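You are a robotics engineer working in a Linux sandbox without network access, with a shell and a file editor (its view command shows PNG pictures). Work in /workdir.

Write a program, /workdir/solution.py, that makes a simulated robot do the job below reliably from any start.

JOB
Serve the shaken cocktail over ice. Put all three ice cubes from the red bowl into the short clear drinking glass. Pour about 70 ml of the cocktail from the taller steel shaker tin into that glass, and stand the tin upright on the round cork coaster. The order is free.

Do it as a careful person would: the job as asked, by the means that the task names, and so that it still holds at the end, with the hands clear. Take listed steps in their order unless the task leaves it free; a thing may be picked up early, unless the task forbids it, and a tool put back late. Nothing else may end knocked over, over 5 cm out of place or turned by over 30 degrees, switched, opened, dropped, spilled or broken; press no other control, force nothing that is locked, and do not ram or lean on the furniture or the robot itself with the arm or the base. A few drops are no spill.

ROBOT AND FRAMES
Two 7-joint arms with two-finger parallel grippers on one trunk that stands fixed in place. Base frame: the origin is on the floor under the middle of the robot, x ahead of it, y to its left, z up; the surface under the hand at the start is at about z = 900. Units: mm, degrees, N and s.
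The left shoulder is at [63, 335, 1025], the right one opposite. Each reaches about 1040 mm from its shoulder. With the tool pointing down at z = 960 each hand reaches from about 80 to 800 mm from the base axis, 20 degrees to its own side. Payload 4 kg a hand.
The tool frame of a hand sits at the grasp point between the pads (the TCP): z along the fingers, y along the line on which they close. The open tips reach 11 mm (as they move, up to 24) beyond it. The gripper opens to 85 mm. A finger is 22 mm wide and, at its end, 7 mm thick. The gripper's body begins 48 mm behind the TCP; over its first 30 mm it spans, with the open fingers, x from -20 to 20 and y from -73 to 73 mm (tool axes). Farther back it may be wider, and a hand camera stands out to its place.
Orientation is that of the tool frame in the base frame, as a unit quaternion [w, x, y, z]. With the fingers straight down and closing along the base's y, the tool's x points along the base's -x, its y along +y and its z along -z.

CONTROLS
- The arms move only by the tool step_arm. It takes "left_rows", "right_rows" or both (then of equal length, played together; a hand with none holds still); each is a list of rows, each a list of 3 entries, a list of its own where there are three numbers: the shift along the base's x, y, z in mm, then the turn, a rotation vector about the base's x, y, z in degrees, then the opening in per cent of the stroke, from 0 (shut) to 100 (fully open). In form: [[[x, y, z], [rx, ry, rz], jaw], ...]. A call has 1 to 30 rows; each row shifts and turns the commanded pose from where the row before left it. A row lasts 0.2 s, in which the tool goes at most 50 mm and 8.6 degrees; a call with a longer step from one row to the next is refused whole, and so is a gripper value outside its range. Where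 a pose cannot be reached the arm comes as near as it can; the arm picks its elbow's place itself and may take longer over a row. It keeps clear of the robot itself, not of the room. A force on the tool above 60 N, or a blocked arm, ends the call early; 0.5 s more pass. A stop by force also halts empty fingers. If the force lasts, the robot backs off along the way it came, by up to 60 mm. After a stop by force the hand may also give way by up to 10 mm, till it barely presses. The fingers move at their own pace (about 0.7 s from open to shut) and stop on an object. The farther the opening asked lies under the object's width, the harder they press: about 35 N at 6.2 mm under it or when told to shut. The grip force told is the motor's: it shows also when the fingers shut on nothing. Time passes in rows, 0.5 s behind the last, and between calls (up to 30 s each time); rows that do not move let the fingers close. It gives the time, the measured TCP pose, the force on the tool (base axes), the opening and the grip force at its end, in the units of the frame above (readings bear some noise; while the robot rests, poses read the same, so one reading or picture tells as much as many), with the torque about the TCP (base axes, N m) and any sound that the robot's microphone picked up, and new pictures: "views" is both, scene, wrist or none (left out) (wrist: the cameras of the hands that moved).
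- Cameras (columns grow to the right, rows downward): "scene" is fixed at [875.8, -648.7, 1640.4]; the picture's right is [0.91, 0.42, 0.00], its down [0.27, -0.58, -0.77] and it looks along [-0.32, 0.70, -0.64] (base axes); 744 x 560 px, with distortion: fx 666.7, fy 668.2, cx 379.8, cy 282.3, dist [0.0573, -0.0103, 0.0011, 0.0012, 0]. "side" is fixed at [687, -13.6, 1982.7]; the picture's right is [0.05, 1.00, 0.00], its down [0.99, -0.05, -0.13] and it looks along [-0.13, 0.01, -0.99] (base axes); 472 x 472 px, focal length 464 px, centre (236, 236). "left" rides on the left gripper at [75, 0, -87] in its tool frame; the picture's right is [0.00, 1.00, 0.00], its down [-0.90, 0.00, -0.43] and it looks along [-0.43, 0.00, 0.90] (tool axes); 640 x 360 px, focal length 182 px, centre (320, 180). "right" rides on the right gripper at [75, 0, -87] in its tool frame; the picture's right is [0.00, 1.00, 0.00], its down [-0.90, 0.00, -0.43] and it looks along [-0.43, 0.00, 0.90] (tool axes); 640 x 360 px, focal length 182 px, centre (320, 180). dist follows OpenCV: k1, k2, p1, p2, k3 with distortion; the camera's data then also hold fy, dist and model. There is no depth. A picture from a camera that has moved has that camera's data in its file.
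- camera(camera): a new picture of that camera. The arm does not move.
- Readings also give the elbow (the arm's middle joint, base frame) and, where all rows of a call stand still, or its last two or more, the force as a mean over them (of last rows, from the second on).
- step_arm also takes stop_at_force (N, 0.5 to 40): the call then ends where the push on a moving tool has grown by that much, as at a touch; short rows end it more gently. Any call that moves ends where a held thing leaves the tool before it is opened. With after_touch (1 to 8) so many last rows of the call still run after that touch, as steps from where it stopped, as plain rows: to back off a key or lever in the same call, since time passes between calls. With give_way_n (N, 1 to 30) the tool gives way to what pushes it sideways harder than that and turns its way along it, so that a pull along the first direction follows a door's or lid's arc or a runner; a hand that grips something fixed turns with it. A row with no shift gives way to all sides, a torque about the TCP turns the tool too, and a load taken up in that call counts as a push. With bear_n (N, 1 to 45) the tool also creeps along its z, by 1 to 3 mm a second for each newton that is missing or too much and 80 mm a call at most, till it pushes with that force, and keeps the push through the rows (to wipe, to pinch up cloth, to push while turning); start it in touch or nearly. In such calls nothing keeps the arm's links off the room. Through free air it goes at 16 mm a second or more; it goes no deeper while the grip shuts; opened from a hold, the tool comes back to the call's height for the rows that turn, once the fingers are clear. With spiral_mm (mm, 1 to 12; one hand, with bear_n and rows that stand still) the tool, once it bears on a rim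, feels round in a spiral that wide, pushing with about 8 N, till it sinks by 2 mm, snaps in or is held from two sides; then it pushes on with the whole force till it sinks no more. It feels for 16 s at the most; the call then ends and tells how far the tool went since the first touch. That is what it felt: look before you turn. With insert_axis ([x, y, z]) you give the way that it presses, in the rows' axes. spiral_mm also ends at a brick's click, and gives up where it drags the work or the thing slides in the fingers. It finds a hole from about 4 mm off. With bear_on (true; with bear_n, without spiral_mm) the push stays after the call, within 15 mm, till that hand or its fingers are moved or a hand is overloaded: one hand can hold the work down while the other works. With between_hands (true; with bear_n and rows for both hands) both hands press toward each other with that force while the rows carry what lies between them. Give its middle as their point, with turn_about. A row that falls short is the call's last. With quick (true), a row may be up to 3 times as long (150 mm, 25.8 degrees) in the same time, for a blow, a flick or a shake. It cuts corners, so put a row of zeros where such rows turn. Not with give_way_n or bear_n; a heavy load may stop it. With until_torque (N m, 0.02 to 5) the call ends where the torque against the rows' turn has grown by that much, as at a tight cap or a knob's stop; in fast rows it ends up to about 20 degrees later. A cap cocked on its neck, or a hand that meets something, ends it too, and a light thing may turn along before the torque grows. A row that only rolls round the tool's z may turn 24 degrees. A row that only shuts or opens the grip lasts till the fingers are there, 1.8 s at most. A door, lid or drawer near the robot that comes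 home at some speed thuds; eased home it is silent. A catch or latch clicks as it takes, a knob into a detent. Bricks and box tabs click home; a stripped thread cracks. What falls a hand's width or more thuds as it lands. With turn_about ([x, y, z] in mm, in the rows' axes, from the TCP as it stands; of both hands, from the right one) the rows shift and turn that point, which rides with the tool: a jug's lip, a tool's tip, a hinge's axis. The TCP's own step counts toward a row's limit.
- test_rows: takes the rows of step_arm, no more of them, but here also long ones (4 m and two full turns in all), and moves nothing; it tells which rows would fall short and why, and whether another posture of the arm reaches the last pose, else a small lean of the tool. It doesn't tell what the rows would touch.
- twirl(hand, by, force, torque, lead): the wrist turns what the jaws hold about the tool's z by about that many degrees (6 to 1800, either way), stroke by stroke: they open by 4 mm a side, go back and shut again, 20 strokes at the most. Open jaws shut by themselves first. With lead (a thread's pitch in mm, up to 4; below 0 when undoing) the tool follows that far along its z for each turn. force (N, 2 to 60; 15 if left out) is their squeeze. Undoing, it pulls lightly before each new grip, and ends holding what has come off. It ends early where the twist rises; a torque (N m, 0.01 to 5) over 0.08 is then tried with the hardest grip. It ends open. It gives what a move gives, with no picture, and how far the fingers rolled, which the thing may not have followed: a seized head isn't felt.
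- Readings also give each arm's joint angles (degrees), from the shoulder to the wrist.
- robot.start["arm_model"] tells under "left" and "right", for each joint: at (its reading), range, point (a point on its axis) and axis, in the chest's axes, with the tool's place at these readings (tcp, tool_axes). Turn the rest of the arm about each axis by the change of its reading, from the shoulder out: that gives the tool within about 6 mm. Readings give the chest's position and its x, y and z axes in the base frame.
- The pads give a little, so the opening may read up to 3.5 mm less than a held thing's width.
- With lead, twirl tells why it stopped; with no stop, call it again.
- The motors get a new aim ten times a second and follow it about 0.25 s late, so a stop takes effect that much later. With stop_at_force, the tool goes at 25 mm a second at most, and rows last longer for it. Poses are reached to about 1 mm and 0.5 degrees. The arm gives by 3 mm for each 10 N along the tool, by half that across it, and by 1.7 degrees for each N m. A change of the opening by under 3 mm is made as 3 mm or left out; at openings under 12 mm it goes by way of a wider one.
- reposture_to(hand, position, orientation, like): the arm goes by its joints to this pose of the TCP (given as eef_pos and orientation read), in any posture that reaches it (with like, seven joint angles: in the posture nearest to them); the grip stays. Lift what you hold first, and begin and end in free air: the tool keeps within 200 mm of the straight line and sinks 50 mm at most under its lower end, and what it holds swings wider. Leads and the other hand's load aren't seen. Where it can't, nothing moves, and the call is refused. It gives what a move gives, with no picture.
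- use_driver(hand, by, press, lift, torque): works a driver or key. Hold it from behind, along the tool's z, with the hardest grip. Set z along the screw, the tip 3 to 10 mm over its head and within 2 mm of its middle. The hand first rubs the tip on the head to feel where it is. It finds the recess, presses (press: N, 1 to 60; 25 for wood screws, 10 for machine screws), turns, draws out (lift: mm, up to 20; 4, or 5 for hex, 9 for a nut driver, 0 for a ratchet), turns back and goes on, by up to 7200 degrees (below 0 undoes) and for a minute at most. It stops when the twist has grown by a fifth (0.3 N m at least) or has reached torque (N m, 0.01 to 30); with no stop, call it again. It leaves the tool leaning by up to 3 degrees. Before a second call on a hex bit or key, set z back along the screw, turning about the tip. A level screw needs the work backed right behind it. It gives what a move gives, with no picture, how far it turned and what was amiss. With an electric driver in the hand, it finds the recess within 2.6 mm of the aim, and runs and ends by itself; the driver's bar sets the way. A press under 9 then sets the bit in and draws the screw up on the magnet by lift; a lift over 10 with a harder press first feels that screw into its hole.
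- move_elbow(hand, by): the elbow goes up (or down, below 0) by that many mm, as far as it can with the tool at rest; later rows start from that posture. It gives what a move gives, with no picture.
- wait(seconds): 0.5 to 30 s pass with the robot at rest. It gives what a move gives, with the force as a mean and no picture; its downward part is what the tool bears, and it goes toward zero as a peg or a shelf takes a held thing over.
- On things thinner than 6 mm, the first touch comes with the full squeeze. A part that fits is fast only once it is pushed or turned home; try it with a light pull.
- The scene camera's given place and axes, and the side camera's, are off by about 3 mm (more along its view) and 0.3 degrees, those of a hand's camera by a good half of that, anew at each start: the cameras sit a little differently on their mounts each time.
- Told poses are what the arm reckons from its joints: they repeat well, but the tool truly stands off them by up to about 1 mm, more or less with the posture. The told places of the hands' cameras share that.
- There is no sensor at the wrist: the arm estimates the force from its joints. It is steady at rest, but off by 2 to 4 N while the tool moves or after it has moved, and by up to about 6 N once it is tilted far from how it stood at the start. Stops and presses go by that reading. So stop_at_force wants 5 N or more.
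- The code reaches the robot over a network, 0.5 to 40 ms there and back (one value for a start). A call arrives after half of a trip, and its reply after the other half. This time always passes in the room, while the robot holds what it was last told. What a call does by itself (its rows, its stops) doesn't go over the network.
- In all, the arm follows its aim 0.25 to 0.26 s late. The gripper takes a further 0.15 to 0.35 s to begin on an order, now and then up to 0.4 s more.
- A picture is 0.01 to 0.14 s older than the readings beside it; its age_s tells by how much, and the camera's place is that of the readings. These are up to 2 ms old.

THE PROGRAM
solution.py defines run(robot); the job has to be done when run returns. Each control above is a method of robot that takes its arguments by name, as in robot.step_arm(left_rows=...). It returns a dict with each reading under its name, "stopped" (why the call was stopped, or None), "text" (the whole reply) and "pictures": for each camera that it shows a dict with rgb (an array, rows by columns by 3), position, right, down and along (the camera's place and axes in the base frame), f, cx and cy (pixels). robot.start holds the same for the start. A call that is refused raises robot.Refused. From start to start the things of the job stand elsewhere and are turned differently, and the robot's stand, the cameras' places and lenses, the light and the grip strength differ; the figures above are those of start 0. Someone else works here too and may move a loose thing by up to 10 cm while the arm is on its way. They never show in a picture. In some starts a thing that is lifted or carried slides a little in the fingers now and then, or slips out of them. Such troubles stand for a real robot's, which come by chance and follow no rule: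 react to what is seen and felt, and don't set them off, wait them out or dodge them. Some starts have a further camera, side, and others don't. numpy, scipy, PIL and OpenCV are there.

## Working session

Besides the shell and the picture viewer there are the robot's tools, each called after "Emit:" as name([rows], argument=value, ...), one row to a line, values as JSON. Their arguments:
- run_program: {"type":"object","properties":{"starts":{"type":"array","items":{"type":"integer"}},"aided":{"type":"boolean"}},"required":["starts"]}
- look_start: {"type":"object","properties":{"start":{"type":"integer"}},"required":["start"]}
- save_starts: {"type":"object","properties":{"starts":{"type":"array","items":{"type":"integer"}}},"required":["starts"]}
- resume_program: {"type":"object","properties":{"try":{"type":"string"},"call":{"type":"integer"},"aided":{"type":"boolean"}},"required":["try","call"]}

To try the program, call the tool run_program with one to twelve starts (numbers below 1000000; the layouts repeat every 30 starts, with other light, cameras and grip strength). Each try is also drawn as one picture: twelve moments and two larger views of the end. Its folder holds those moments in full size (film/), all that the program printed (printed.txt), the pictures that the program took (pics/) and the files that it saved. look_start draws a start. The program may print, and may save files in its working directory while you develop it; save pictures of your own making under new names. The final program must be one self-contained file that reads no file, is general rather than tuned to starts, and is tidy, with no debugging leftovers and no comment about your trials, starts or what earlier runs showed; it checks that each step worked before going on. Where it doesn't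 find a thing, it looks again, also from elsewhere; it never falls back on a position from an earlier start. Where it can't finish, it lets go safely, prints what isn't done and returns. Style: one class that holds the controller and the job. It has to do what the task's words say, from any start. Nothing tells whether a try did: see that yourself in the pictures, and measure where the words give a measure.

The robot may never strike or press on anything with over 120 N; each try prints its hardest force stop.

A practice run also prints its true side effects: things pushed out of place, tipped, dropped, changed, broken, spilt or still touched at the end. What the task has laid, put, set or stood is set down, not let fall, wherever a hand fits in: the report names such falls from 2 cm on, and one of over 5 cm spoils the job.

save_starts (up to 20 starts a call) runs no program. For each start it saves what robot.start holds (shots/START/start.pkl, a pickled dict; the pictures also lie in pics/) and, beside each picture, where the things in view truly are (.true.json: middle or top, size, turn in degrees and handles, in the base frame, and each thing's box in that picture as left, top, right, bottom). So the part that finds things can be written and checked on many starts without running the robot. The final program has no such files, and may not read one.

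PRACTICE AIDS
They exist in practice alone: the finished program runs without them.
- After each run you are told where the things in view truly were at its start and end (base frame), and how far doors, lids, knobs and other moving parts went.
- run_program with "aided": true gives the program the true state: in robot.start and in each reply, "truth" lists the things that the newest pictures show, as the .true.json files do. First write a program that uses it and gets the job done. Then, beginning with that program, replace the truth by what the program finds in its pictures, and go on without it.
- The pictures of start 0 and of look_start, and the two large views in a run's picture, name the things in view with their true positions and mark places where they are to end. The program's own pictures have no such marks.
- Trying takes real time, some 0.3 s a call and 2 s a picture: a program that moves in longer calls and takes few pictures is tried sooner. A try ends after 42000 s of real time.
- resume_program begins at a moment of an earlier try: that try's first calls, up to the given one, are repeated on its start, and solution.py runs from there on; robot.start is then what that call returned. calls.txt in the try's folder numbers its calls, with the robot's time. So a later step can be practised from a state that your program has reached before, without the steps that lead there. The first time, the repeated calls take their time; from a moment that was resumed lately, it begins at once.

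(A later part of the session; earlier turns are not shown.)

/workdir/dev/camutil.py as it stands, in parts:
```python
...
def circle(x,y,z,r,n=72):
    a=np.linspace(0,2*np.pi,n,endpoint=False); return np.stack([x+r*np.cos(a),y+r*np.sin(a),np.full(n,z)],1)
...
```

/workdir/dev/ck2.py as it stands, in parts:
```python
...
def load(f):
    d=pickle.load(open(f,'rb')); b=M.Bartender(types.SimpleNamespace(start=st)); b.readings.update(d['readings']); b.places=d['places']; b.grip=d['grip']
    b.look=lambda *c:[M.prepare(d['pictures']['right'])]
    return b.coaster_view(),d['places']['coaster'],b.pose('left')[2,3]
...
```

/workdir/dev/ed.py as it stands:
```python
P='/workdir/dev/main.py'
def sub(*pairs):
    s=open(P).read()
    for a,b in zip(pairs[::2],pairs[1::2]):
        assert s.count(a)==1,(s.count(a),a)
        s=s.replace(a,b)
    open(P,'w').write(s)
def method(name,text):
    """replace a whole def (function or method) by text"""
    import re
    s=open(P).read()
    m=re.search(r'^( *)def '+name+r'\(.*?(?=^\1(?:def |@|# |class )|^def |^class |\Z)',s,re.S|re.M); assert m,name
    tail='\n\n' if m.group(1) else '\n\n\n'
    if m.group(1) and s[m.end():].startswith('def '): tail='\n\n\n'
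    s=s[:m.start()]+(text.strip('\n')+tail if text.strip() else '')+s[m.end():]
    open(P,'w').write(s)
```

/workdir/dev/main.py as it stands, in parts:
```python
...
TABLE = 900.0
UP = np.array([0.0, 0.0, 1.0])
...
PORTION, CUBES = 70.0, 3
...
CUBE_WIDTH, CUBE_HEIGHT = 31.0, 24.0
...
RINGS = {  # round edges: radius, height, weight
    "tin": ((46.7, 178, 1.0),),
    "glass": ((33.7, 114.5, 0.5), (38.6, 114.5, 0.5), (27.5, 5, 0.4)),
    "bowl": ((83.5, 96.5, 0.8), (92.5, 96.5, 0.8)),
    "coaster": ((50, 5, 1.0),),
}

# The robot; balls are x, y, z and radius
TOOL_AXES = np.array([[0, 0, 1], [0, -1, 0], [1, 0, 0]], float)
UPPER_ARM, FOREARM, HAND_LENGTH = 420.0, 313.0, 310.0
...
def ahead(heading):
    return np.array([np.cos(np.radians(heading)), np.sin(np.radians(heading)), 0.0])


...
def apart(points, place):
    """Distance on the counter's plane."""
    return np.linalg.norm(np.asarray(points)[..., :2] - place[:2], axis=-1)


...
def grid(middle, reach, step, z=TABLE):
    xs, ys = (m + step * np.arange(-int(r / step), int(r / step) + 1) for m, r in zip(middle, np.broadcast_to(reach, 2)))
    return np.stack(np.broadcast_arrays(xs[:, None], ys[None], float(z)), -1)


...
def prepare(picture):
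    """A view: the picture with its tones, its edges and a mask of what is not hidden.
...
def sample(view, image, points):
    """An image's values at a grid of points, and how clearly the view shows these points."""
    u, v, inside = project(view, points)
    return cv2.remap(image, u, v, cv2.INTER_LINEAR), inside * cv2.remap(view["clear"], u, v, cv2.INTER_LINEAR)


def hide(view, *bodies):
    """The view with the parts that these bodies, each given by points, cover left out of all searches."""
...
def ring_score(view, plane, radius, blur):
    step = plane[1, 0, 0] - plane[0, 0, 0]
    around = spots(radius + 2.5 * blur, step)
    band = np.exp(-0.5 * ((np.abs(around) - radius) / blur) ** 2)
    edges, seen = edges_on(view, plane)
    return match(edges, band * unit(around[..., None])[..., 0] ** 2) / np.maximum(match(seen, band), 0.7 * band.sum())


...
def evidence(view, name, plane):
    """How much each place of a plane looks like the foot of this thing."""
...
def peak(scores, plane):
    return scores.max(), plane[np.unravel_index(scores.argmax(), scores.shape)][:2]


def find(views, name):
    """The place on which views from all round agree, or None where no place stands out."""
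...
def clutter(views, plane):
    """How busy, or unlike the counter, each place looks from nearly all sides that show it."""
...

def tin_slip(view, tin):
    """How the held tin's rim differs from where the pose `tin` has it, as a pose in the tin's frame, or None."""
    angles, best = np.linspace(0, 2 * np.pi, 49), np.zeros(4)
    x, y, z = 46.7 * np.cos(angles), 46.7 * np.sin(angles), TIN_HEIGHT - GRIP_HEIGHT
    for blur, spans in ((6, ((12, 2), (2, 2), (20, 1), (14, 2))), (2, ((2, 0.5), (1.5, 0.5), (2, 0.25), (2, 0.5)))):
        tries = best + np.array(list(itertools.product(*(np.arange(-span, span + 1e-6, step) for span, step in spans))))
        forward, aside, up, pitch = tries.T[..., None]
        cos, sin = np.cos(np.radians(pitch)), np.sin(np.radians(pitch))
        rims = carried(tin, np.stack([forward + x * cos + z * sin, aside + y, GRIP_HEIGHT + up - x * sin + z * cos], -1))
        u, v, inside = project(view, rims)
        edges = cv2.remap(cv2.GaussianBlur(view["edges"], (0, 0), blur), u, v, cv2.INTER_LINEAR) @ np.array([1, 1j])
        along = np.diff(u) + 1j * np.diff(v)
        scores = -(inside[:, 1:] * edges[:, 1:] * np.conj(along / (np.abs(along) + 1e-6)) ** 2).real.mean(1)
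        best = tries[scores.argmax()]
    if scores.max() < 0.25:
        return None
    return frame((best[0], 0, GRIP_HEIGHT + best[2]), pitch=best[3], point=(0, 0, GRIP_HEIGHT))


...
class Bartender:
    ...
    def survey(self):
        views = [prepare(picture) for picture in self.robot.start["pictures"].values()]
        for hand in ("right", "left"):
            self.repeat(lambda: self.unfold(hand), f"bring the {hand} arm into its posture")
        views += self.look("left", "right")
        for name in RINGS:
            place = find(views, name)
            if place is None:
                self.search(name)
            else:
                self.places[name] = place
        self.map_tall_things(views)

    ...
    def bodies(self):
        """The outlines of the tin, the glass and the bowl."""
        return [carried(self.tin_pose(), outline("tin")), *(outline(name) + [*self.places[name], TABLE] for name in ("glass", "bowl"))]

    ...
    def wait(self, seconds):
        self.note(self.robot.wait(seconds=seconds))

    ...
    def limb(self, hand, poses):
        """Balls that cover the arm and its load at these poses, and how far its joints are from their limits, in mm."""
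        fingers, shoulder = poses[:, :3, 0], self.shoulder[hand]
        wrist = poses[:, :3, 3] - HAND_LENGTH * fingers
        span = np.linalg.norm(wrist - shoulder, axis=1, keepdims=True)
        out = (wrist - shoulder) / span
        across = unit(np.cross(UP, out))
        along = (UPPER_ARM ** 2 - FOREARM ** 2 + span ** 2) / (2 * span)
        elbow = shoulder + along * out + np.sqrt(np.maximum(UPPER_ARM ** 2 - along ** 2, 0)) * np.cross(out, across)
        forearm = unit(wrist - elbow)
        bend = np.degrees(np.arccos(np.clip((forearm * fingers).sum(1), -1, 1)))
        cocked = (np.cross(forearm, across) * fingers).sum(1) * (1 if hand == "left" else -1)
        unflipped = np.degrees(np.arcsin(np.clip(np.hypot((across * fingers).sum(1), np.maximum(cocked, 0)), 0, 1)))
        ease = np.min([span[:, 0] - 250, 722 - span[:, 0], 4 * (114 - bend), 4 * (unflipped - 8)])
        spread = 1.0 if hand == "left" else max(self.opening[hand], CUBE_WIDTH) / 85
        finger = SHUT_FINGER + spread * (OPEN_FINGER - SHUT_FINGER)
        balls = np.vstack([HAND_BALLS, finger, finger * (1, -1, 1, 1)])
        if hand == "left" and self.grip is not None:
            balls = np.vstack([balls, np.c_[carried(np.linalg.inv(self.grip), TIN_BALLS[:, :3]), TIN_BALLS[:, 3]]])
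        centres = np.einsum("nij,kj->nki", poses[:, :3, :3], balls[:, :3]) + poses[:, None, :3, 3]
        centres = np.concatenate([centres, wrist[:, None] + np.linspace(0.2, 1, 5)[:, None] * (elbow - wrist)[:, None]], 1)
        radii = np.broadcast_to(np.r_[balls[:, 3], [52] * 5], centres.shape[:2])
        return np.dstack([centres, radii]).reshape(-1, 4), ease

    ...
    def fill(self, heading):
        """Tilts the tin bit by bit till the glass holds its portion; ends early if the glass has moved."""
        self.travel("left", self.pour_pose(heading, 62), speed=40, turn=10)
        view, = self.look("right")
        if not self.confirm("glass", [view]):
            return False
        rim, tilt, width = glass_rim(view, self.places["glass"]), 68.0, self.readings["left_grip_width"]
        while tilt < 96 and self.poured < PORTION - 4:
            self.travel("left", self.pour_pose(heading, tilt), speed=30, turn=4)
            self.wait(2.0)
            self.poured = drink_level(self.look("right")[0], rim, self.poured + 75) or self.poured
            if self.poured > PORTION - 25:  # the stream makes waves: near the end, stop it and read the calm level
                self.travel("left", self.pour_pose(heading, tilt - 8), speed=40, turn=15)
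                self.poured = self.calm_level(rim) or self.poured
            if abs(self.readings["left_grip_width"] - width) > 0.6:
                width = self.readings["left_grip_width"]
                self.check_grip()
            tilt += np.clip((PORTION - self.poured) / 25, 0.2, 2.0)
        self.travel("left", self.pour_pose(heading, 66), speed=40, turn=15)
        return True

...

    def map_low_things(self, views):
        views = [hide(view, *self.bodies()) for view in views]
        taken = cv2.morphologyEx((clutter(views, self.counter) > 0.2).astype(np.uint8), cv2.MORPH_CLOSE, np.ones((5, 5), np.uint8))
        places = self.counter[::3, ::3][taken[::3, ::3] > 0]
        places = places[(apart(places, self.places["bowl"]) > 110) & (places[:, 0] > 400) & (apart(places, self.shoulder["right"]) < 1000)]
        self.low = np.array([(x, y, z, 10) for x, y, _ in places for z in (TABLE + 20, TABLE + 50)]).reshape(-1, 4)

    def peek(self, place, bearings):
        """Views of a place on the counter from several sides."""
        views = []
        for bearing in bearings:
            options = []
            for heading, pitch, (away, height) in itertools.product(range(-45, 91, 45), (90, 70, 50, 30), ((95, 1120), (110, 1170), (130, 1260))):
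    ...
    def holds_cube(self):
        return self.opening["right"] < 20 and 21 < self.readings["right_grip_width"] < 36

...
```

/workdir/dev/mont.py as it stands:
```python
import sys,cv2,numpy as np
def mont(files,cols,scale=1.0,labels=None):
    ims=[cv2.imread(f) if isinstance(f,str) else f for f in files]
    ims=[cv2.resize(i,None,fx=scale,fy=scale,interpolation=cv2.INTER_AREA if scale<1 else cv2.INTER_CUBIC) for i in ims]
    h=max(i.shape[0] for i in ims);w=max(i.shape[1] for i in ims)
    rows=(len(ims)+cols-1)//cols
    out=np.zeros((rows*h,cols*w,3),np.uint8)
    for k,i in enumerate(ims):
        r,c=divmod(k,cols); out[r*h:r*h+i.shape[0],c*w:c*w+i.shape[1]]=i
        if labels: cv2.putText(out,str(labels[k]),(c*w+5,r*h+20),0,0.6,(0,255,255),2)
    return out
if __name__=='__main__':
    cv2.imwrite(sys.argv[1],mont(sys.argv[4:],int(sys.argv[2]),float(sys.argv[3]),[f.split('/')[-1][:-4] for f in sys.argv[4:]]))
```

```bash
cd /workdir; sed -n '/fill(/,/fill ->/p' runs/039_start119/log.txt | grep -v "look #\|peak" | cut -c1-210 | tail -28
```

```text
  73.5   move(left,<795,82,1058.3 h0 p20.5 r78.0>,speed=30,turn=4) -> None at <794,82,1058.1 h1 p19.3 r78.1> F[-1.0, -0.5, 1.6] w80.4 j[43, 51, 10, 79, -75, -58, 122] 
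  76.0   drink_level(view,[806.5, -19.0],75.54) -> 33.14
  77.1   move(left,<795,81,1060.5 h0 p20.5 r79.5>,speed=30,turn=4) -> None at <795,81,1061.0 h-2 p22.8 r79.4> F[-0.2, 0.4, 1.0] w80.4 j[43, 51, 9, 78, -76, -58, 125] 
  79.6   drink_level(view,[806.5, -19.0],108.14) -> 51.61
  80.8   move(left,<795,85,1051.9 h0 p20.5 r71.5>,speed=40,turn=15) -> None at <795,85,1051.1 h1 p20.1 r71.9> F[-0.2, 0.0, 1.8] w80.4 j[42, 51, 8, 79, -76, -57, 117] 
  82.8   drink_level(view,[806.5, -19.0],81.61) -> 48.35
  84.0   drink_level(view,[806.5, -19.0],81.61) -> 48.35
  85.1   drink_level(view,[806.5, -19.0],81.61) -> 47.26
  87.9   move(left,<795,81,1061.7 h0 p20.5 r80.3>,speed=30,turn=4) -> None at <795,81,1061.2 h-1 p20.9 r80.2> F[-0.4, -0.6, 1.1] w80.4 j[44, 51, 10, 79, -75, -58, 124] 
  90.4   drink_level(view,[806.5, -19.0],123.35) -> 62.54
  91.7   move(left,<795,85,1052.8 h0 p20.5 r72.3>,speed=40,turn=15) -> None at <795,85,1052.0 h0 p20.1 r72.8> F[-0.5, -1.1, 1.3] w80.4 j[42, 51, 9, 79, -76, -57, 118] 
  93.7   drink_level(view,[806.5, -19.0],92.54) -> 55.96
  94.8   drink_level(view,[806.5, -19.0],92.54) -> 57.36
  95.9   drink_level(view,[806.5, -19.0],92.54) -> 57.36
  98.7   move(left,<795,81,1062.4 h0 p20.5 r80.8>,speed=30,turn=4) -> None at <795,81,1062.7 h-0 p20.7 r80.4> F[-0.2, -0.7, 0.1] w80.4 j[44, 51, 10, 79, -76, -58, 125] 
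 101.3   drink_level(view,[806.5, -19.0],132.36) -> 72.89
 102.5   move(left,<795,85,1053.3 h0 p20.5 r72.8>,speed=40,turn=15) -> None at <795,86,1052.7 h1 p19.7 r72.9> F[-1.1, -0.6, 1.6] w80.4 j[43, 51, 9, 80, -76, -57, 118] 
 104.5   drink_level(view,[806.5, -19.0],102.89) -> 64.26
 105.7   drink_level(view,[806.5, -19.0],102.89) -> 64.26
 106.8   drink_level(view,[806.5, -19.0],102.89) -> 64.26
 109.4   move(left,<795,81,1062.8 h0 p20.5 r81.1>,speed=30,turn=4) -> None at <795,80,1062.2 h-1 p22.0 r81.0> F[0.1, -0.4, 1.8] w80.4 j[44, 52, 10, 78, -76, -58, 125] 
 111.9   drink_level(view,[806.5, -19.0],139.26) -> 83.24
 113.2   move(left,<795,85,1053.5 h0 p20.5 r73.1>,speed=40,turn=15) -> None at <795,85,1053.5 h-0 p21.1 r73.1> F[0.0, -0.2, 0.4] w80.4 j[43, 51, 9, 80, -76, -56, 119] 
 115.2   drink_level(view,[806.5, -19.0],113.24) -> 78.06
 116.3   drink_level(view,[806.5, -19.0],113.24) -> 78.06
 117.4   drink_level(view,[806.5, -19.0],113.24) -> 79.79
 118.6   move(left,<795,87,1046.4 h-0 p20.5 r66.0>,speed=40,turn=15) -> None at <795,87,1047.1 h-0 p20.8 r65.9> F[-0.8, -1.1, 1.2] w80.4 j[41, 50, 7, 80, -76, -55, 113] 
 118.6  fill -> True
```

```bash
cd /workdir; cat > dev/lowmap.py <<'EOF'
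import sys,pickle,cv2,numpy as np,glob
sys.path.insert(0,'/workdir/dev')
import main as M
from mont import mont
def bot_of(run):
    d=f'/workdir/runs/{run}'
    a=pickle.load(open(sorted(glob.glob(d+'/*_serve_ice.pkl'))[0],'rb')); b=pickle.load(open(sorted(glob.glob(d+'/*_overview.pkl'))[0],'rb'))
    bot=M.Bartender.__new__(M.Bartender); bot.places=b['places']; bot.grip=None; bot.tin_foot=906.; bot.counter=M.grid(*M.COUNTER,5.0)
    bot.readings=b['readings']; bot.opening={'left':85,'right':85}; bot.tall=np.zeros((0,2))
    bot.shoulder={"left":np.array([63,335,1025.]),"right":np.array([63,-335,1025.])}
    views=[M.prepare(p) for s in (a,b) for p in s['pictures'].values()]
    bot.map_low_things(views); return bot,views,b
def canvas(bot,b,z=935.):
    v=M.prepare(b['pictures'].get('side',b['pictures']['scene'])); pl=M.grid((640,-50),(330,400),1.5,z)
    im=np.ascontiguousarray(M.sample(v,v['rgb'],pl)[0][...,::-1])
    px=lambda p:(int((p[1]-pl[0,0,1])/1.5),int((p[0]-pl[0,0,0])/1.5))
    for p in bot.low: cv2.circle(im,px(p),2,(255,0,0),-1)
    return im,px
if __name__=='__main__':
    ims=[]
    for run in sys.argv[1:]:
        bot,views,b=bot_of(run); im,px=canvas(bot,b); ims.append(np.ascontiguousarray(im[::-1,::-1]))
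    cv2.imwrite('/workdir/view/a.png',mont(ims,3,1,sys.argv[1:]))
EOF
python dev/lowmap.py 039_start116 039_start105 039_start113 039_start118 038_start10 038_start16
```

```text
Traceback (most recent call last):
  File "/workdir/dev/lowmap.py", line 22, in <module>
    bot,views,b=bot_of(run); im,px=canvas(bot,b); ims.append(np.ascontiguousarray(im[::-1,::-1]))
                ~~~~~~^^^^^
  File "/workdir/dev/lowmap.py", line 7, in bot_of
    a=pickle.load(open(sorted(glob.glob(d+'/*_serve_ice.pkl'))[0],'rb')); b=pickle.load(open(sorted(glob.glob(d+'/*_overview.pkl'))[0],'rb'))
                       ~~~~~~~~~~~~~~~~~~~~~~~~~~~~~~~~~~~~~~~^^^
IndexError: list index out of range
```

View /workdir/view/a.png

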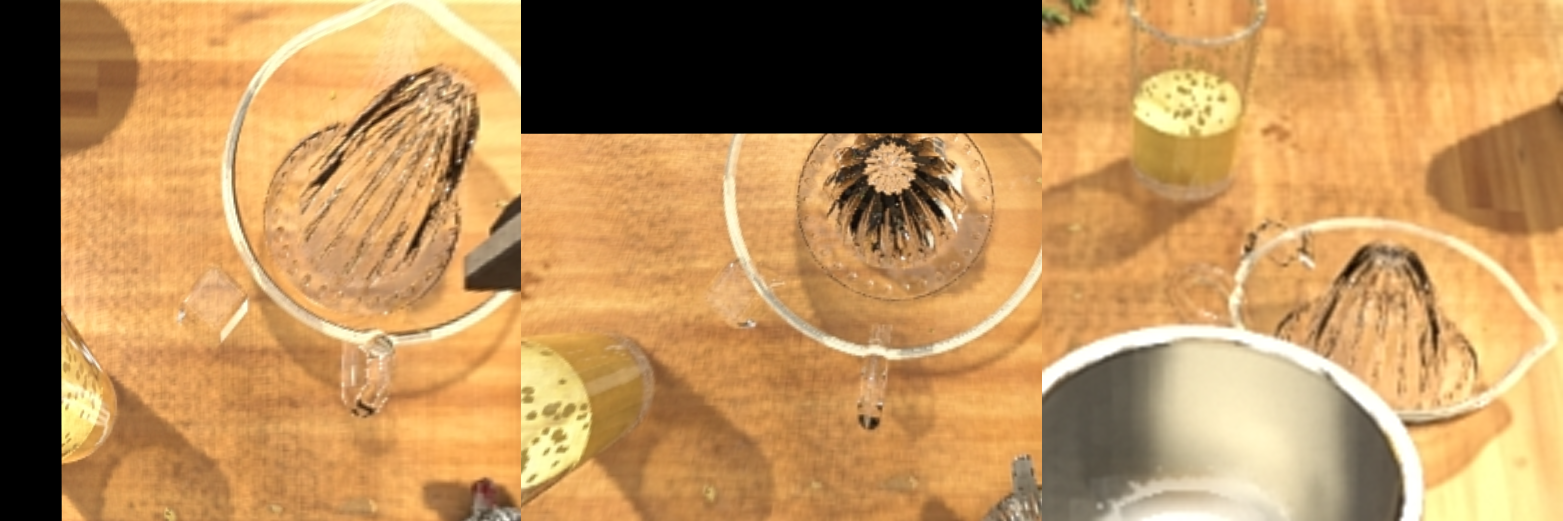

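```bash
cd /workdir; for r in 039_start116 039_start105 039_start113 039_start118 038_start10 038_start16; do echo $r $(ls runs/$r/*.pkl | xargs -n1 basename | grep -B1 -m1 "overview\|truth_look" | tr '\n' ' ') $(ls runs/$r/*.pkl | wc -l); done; sed -i "s/a=pickle.load(open(sorted(glob.glob(d+'\/\*_serve_ice.pkl'))\[0\],'rb')); b=pickle.load(open(sorted(glob.glob(d+'\/\*_overview.pkl'))\[0\],'rb'))/import re; L=open(d+'\/log.txt').read().split('serve_ice()')[1]; a,b=(pickle.load(open(glob.glob(d+f'\/{int(n):03d}_*.pkl')[0],'rb')) for n in re.findall(r'look #(\\\\d+)',L)[:2])/" dev/lowmap.py; python dev/lowmap.py 039_start116 039_start105 039_start113 039_start118 038_start10 038_start16
```

```text
039_start116 032_serve_ice.pkl 033_overview.pkl 140
039_start105 033_serve_ice.pkl 034_overview.pkl 55
039_start113 039_serve_ice.pkl 040_overview.pkl 58
039_start118 034_serve_ice.pkl 035_overview.pkl 56
038_start10 001__truth_look.pkl 257
038_start16 001__truth_look.pkl 224xargs: basename: terminated by signal 13
xargs: basename: terminated by signal 13
xargs: basename: terminated by signal 13
xargs: basename: terminated by signal 13
xargs: basename: terminated by signal 13
xargs: basename: terminated by signal 13
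```

View /workdir/view/a.png

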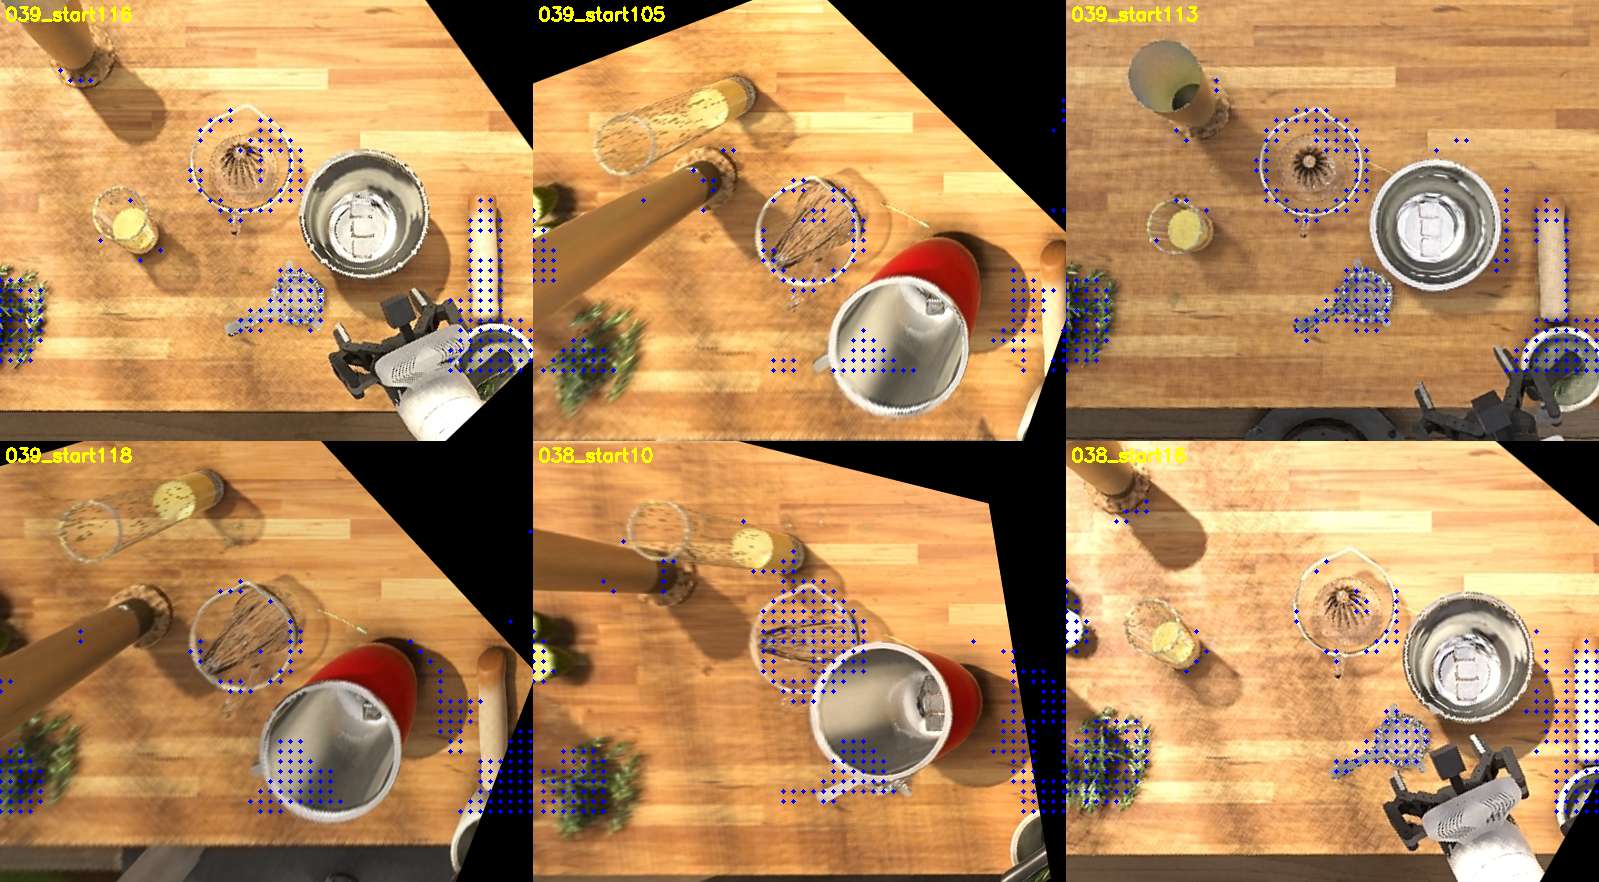

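```bash
cd /workdir; cat > dev/juice.py <<'EOF'
import sys,pickle,cv2,numpy as np,glob
sys.path.insert(0,'/workdir/dev')
import main as M, lowmap
runs=[r.split('/')[-1] for r in sorted(glob.glob('runs/039*')+glob.glob('runs/035*'))]
R=np.arange(68,82,1.);H=np.arange(28,52,2.); tot=np.zeros((len(R),len(H)))
for run in runs[:5]:
    bot,views,b=lowmap.bot_of(run); c=bot.places['bowl']+[75,186]
    for i,r in enumerate(R):
        for j,h in enumerate(H):
            pl=M.grid(c,100,2.0,900+h); s=sum(M.ring_score(v,pl,r,1.8) for v in views)/len(views)
            tot[i,j]+=(s*(M.apart(pl,c)<10)).max()
print('    ',H); 
for r,row in zip(R,tot/5): print(r,np.round(row,2))
EOF
python dev/juice.py; grep -h -A8 '"glass citrus juicer"' shots/1/pics/*side.true.json | tr -d ' \n' | cut -c1-400
```

```text
     [28. 30. 32. 34. 36. 38. 40. 42. 44. 46. 48. 50.]
68.0 [0.27 0.29 0.3  0.32 0.33 0.34 0.35 0.36 0.37 0.38 0.39 0.39]
69.0 [0.26 0.28 0.3  0.32 0.33 0.35 0.36 0.38 0.39 0.4  0.4  0.39]
70.0 [0.26 0.28 0.3  0.32 0.34 0.36 0.37 0.39 0.4  0.41 0.41 0.4 ]
71.0 [0.25 0.28 0.3  0.32 0.34 0.36 0.38 0.4  0.41 0.42 0.41 0.41]
72.0 [0.25 0.27 0.29 0.32 0.34 0.37 0.39 0.41 0.42 0.42 0.42 0.41]
73.0 [0.24 0.26 0.29 0.32 0.34 0.37 0.39 0.41 0.42 0.42 0.41 0.41]
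74.0 [0.24 0.26 0.28 0.31 0.34 0.37 0.39 0.41 0.41 0.41 0.4  0.4 ]
75.0 [0.23 0.25 0.28 0.31 0.34 0.37 0.39 0.4  0.4  0.4  0.39 0.39]
76.0 [0.23 0.25 0.28 0.31 0.33 0.36 0.38 0.39 0.39 0.39 0.38 0.38]
77.0 [0.23 0.25 0.28 0.3  0.33 0.35 0.37 0.37 0.38 0.37 0.37 0.37]
78.0 [0.23 0.25 0.28 0.3  0.33 0.35 0.36 0.36 0.36 0.36 0.36 0.36]
79.0 [0.23 0.25 0.28 0.3  0.32 0.34 0.34 0.34 0.34 0.34 0.34 0.34]
80.0 [0.23 0.26 0.28 0.3  0.32 0.33 0.33 0.33 0.33 0.33 0.32 0.32]
81.0 [0.24 0.26 0.28 0.3  0.31 0.32 0.32 0.31 0.31 0.31 0.31 0.3 ]
```

```bash
cd /workdir; cat > dev/juice.py <<'EOF'
import sys,pickle,cv2,numpy as np,glob
sys.path.insert(0,'/workdir/dev')
import main as M, lowmap
M.RINGS['juicer']=((70.5,45,0.6),(75.5,45,0.6))
for run in [r.split('/')[-1] for r in sorted(glob.glob('runs/03[0-9]*'))]:
    try: bot,views,b=lowmap.bot_of(run)
    except Exception as e: continue
    c=bot.places['bowl']+[75,186]; views=[M.hide(v,*bot.bodies()) for v in views]
    plane,total=M.grid(*M.COUNTER,2.0),0
    for view in views:
        scores=M.evidence(view,'juicer',plane); slack=11 if view['f']>300 else 5
        total=total+0.7*cv2.dilate(scores,cv2.getStructuringElement(cv2.MORPH_ELLIPSE,(slack,slack)))+0.3*scores
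    best,place=M.peak(total,plane)
    print(run,len(views),(place-c).round(),round(best,2),round(best/total[M.apart(plane,place)>40].max(),2))
EOF
python dev/juice.py
```

```text
030_start60 5 [17. -6.] 3.38 3.12
030_start64 5 [15. -6.] 2.66 1.99
030_start66 5 [15. -6.] 2.81 1.98
030_start69 5 [ 17. -12.] 3.28 3.94
032_start10 5 [19. -6.] 3.89 4.16
032_start16 5 [15. -8.] 3.05 2.68
032_start38 5 [17. -8.] 2.81 3.45
032_start73 5 [15. -6.] 3.64 3.55
032_start74 5 [19. -6.] 3.73 3.71
033_start44 4 [17. -6.] 2.83 3.15
033_start49 4 [19. -8.] 3.06 3.55
033_start55 4 [15. -4.] 3.2 3.47
035_start51 4 [19. -4.] 2.96 3.26
035_start64 4 [15. -4.] 2.62 2.81
035_start69 4 [ 17. -12.] 3.13 3.58
038_start10 5 [19. -4.] 3.82 4.35
038_start16 5 [15. -8.] 3.05 2.77
038_start74 5 [19. -4.] 3.73 3.59
039_start105 5 [15. -4.] 3.31 3.19
039_start112 5 [19. -6.] 3.48 3.65
039_start113 5 [17. -8.] 3.81 2.53
039_start116 5 [19. -6.] 3.24 3.38
039_start118 5 [21. -8.] 3.11 4.03
039_start119 5 [15. -6.] 3.26 3.73
```

```bash
cd /workdir; cat > dev/juice2.py <<'EOF'
import sys,pickle,cv2,numpy as np,glob
sys.path.insert(0,'/workdir/dev')
import main as M, lowmap
M.RINGS['juicer']=((70.5,45,0.6),(75.5,45,0.6))
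for run in [r.split('/')[-1] for r in sorted(glob.glob('runs/03[0-9]*'))]:
    try: bot,views,b=lowmap.bot_of(run)
    except Exception as e: continue
    views=[M.hide(v,*bot.bodies()) for v in views]; c=M.find(views,'juicer')
    A=np.arange(0,360,4); sp=np.array([[np.array([*c,900+z])+r*M.ahead(a) for r in (88,94,100,106) for z in (25,38)] for a in A])
    vals=[]
    for v in views:
        e,seen=M.sample(v,cv2.GaussianBlur(np.linalg.norm(v['edges'],axis=2)**2,(0,0),1.5),sp); vals.append(np.where(seen.mean(1)>0.9,e.mean(1),np.nan))
    vals=np.array(vals); s=np.nanmedian(np.vstack([vals,np.zeros(len(A))]),0); k=np.nanargmax(s)
    far=np.abs((A-A[k]+180)%360-180)>16
    print(run,A[k],round(s[k],2),'next',A[far][s[far].argmax()],round(s[far].max(),2))
EOF
python dev/juice2.py 2>&1 | grep -v Warn
```

```text
030_start60 172 0.29 next 352 0.24
030_start64 176 0.19 next 344 0.13
030_start66 172 0.27 next 356 0.17
030_start69 8 0.26 next 168 0.22
032_start10 348 0.3 next 176 0.28
032_start16 172 0.2 next 272 0.16
032_start38 172 0.26 next 56 0.14
032_start73 340 0.25 next 312 0.22
032_start74 0 0.31 next 180 0.26
033_start44 176 0.27 next 352 0.22
033_start49 356 0.3 next 336 0.26
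033_start55 8 0.36 next 348 0.34
035_start51 172 0.31 next 340 0.29
035_start64 172 0.31 next 352 0.19
035_start69 352 0.33 next 172 0.31
038_start10 348 0.3 next 176 0.29
038_start16 172 0.19 next 272 0.16
038_start74 0 0.3 next 180 0.25
039_start105 176 0.25 next 356 0.15
039_start112 0 0.34 next 172 0.31
039_start113 356 0.28 next 336 0.22
039_start116 176 0.25 next 20 0.19
039_start118 164 0.21 next 8 0.19
039_start119 0 0.26 next 172 0.16
```

```bash
cd /workdir; cp dev/main.py dev/main_039.py; cat > /tmp/e.py <<'EOF'
import sys; sys.path.insert(0,'/workdir/dev')
from ed import *
sub('''    "coaster": ((50, 5, 1.0),),
}
''','''    "coaster": ((50, 5, 1.0),),
    "juicer": ((70.5, 45, 0.6), (75.5, 45, 0.6)),
}
JUICER = ((66, 38, 36), (56, 20, 30), (44, 38, 24), (26, 50, 14), (8, 72, 4))  # rings of balls that cover it: radius, height, count
''',
'''        for name in RINGS:
            place = find''','''        for name in ("tin", "glass", "bowl", "coaster"):
            place = find''',
'''def tin_slip(view, tin):''','''def cover_juicer(views, place):
    """Points on the citrus juicer: on its dish, its cone and, along the line where the views are busiest, its handle and spout."""
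    middle = np.array([*place, TABLE])
    lines = np.array([[middle + radius * ahead(angle) + height * UP for radius in (-104, -92, 92, 104) for height in (25, 36)] for angle in range(0, 180, 4)])
    busy = [np.multiply(*sample(view, cv2.GaussianBlur(np.linalg.norm(view["edges"], axis=2) ** 2, (0, 0), 1.5), lines)).mean(1) for view in views]
    dish = [middle + radius * ahead(360 * step / count) + height * UP for radius, height, count in JUICER for step in range(count)]
    return np.vstack([dish, lines[np.mean(busy, 0).argmax()]])


def tin_slip(view, tin):''',
'''        spread = 1.0 if hand == "left" else max(self.opening[hand], CUBE_WIDTH) / 85
''','''        spread = 1.0 if hand == "left" else (CUBE_WIDTH if self.holds_cube() else self.opening[hand]) / 85
''',
'''            self.wait(2.0)
            self.poured =''','''            self.wait(np.interp(PORTION - self.poured, (6, 16), (0.6, 2.0)))
            self.poured =''')
method('map_low_things','''
    def map_low_things(self, views):
        """Covers the small things on the counter with balls. The juicer is clear and shows by little more than its rim."""
        views = [hide(view, *self.bodies()) for view in views]
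        taken = cv2.morphologyEx((clutter(views, self.counter) > 0.2).astype(np.uint8), cv2.MORPH_CLOSE, np.ones((5, 5), np.uint8))
        places = self.counter[::3, ::3][taken[::3, ::3] > 0]
        places = places[(apart(places, self.places["bowl"]) > 110) & (places[:, 0] > 400) & (apart(places, self.shoulder["right"]) < 1000)]
        points, juicer = np.vstack([places + 20 * UP, places + 50 * UP]), find(views, "juicer")
        if juicer is not None:
            points = np.vstack([points[apart(points, juicer) > 90], cover_juicer(views, juicer)])
        self.low = np.c_[points, np.full(len(points), 10)]
''')
EOF
python /tmp/e.py; python dev/lowmap.py 039_start116 039_start105 039_start113 039_start118 038_start10 038_start16; cat > /tmp/t.py <<'EOF'
import sys,glob,numpy as np
sys.path.insert(0,'/workdir/dev')
import main as M, lowmap
out=[]
for run in [r.split('/')[-1] for r in sorted(glob.glob('runs/03[0-9]*'))]:
    try: bot,views,b=lowmap.bot_of(run)
    except Exception as e: continue
    d=bot.low[-1]-bot.low[-8]; out.append(round(np.degrees(np.arctan2(d[1],d[0]))))
print(out)
EOF
python /tmp/t.py
```

```text
[172, 172, 172, 172, 172, 172, 172, 168, 176, 172, 172, 176, 168, 172, 176, 172, 172, 176, 172, 172, 172, 176, 176, 176]
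```

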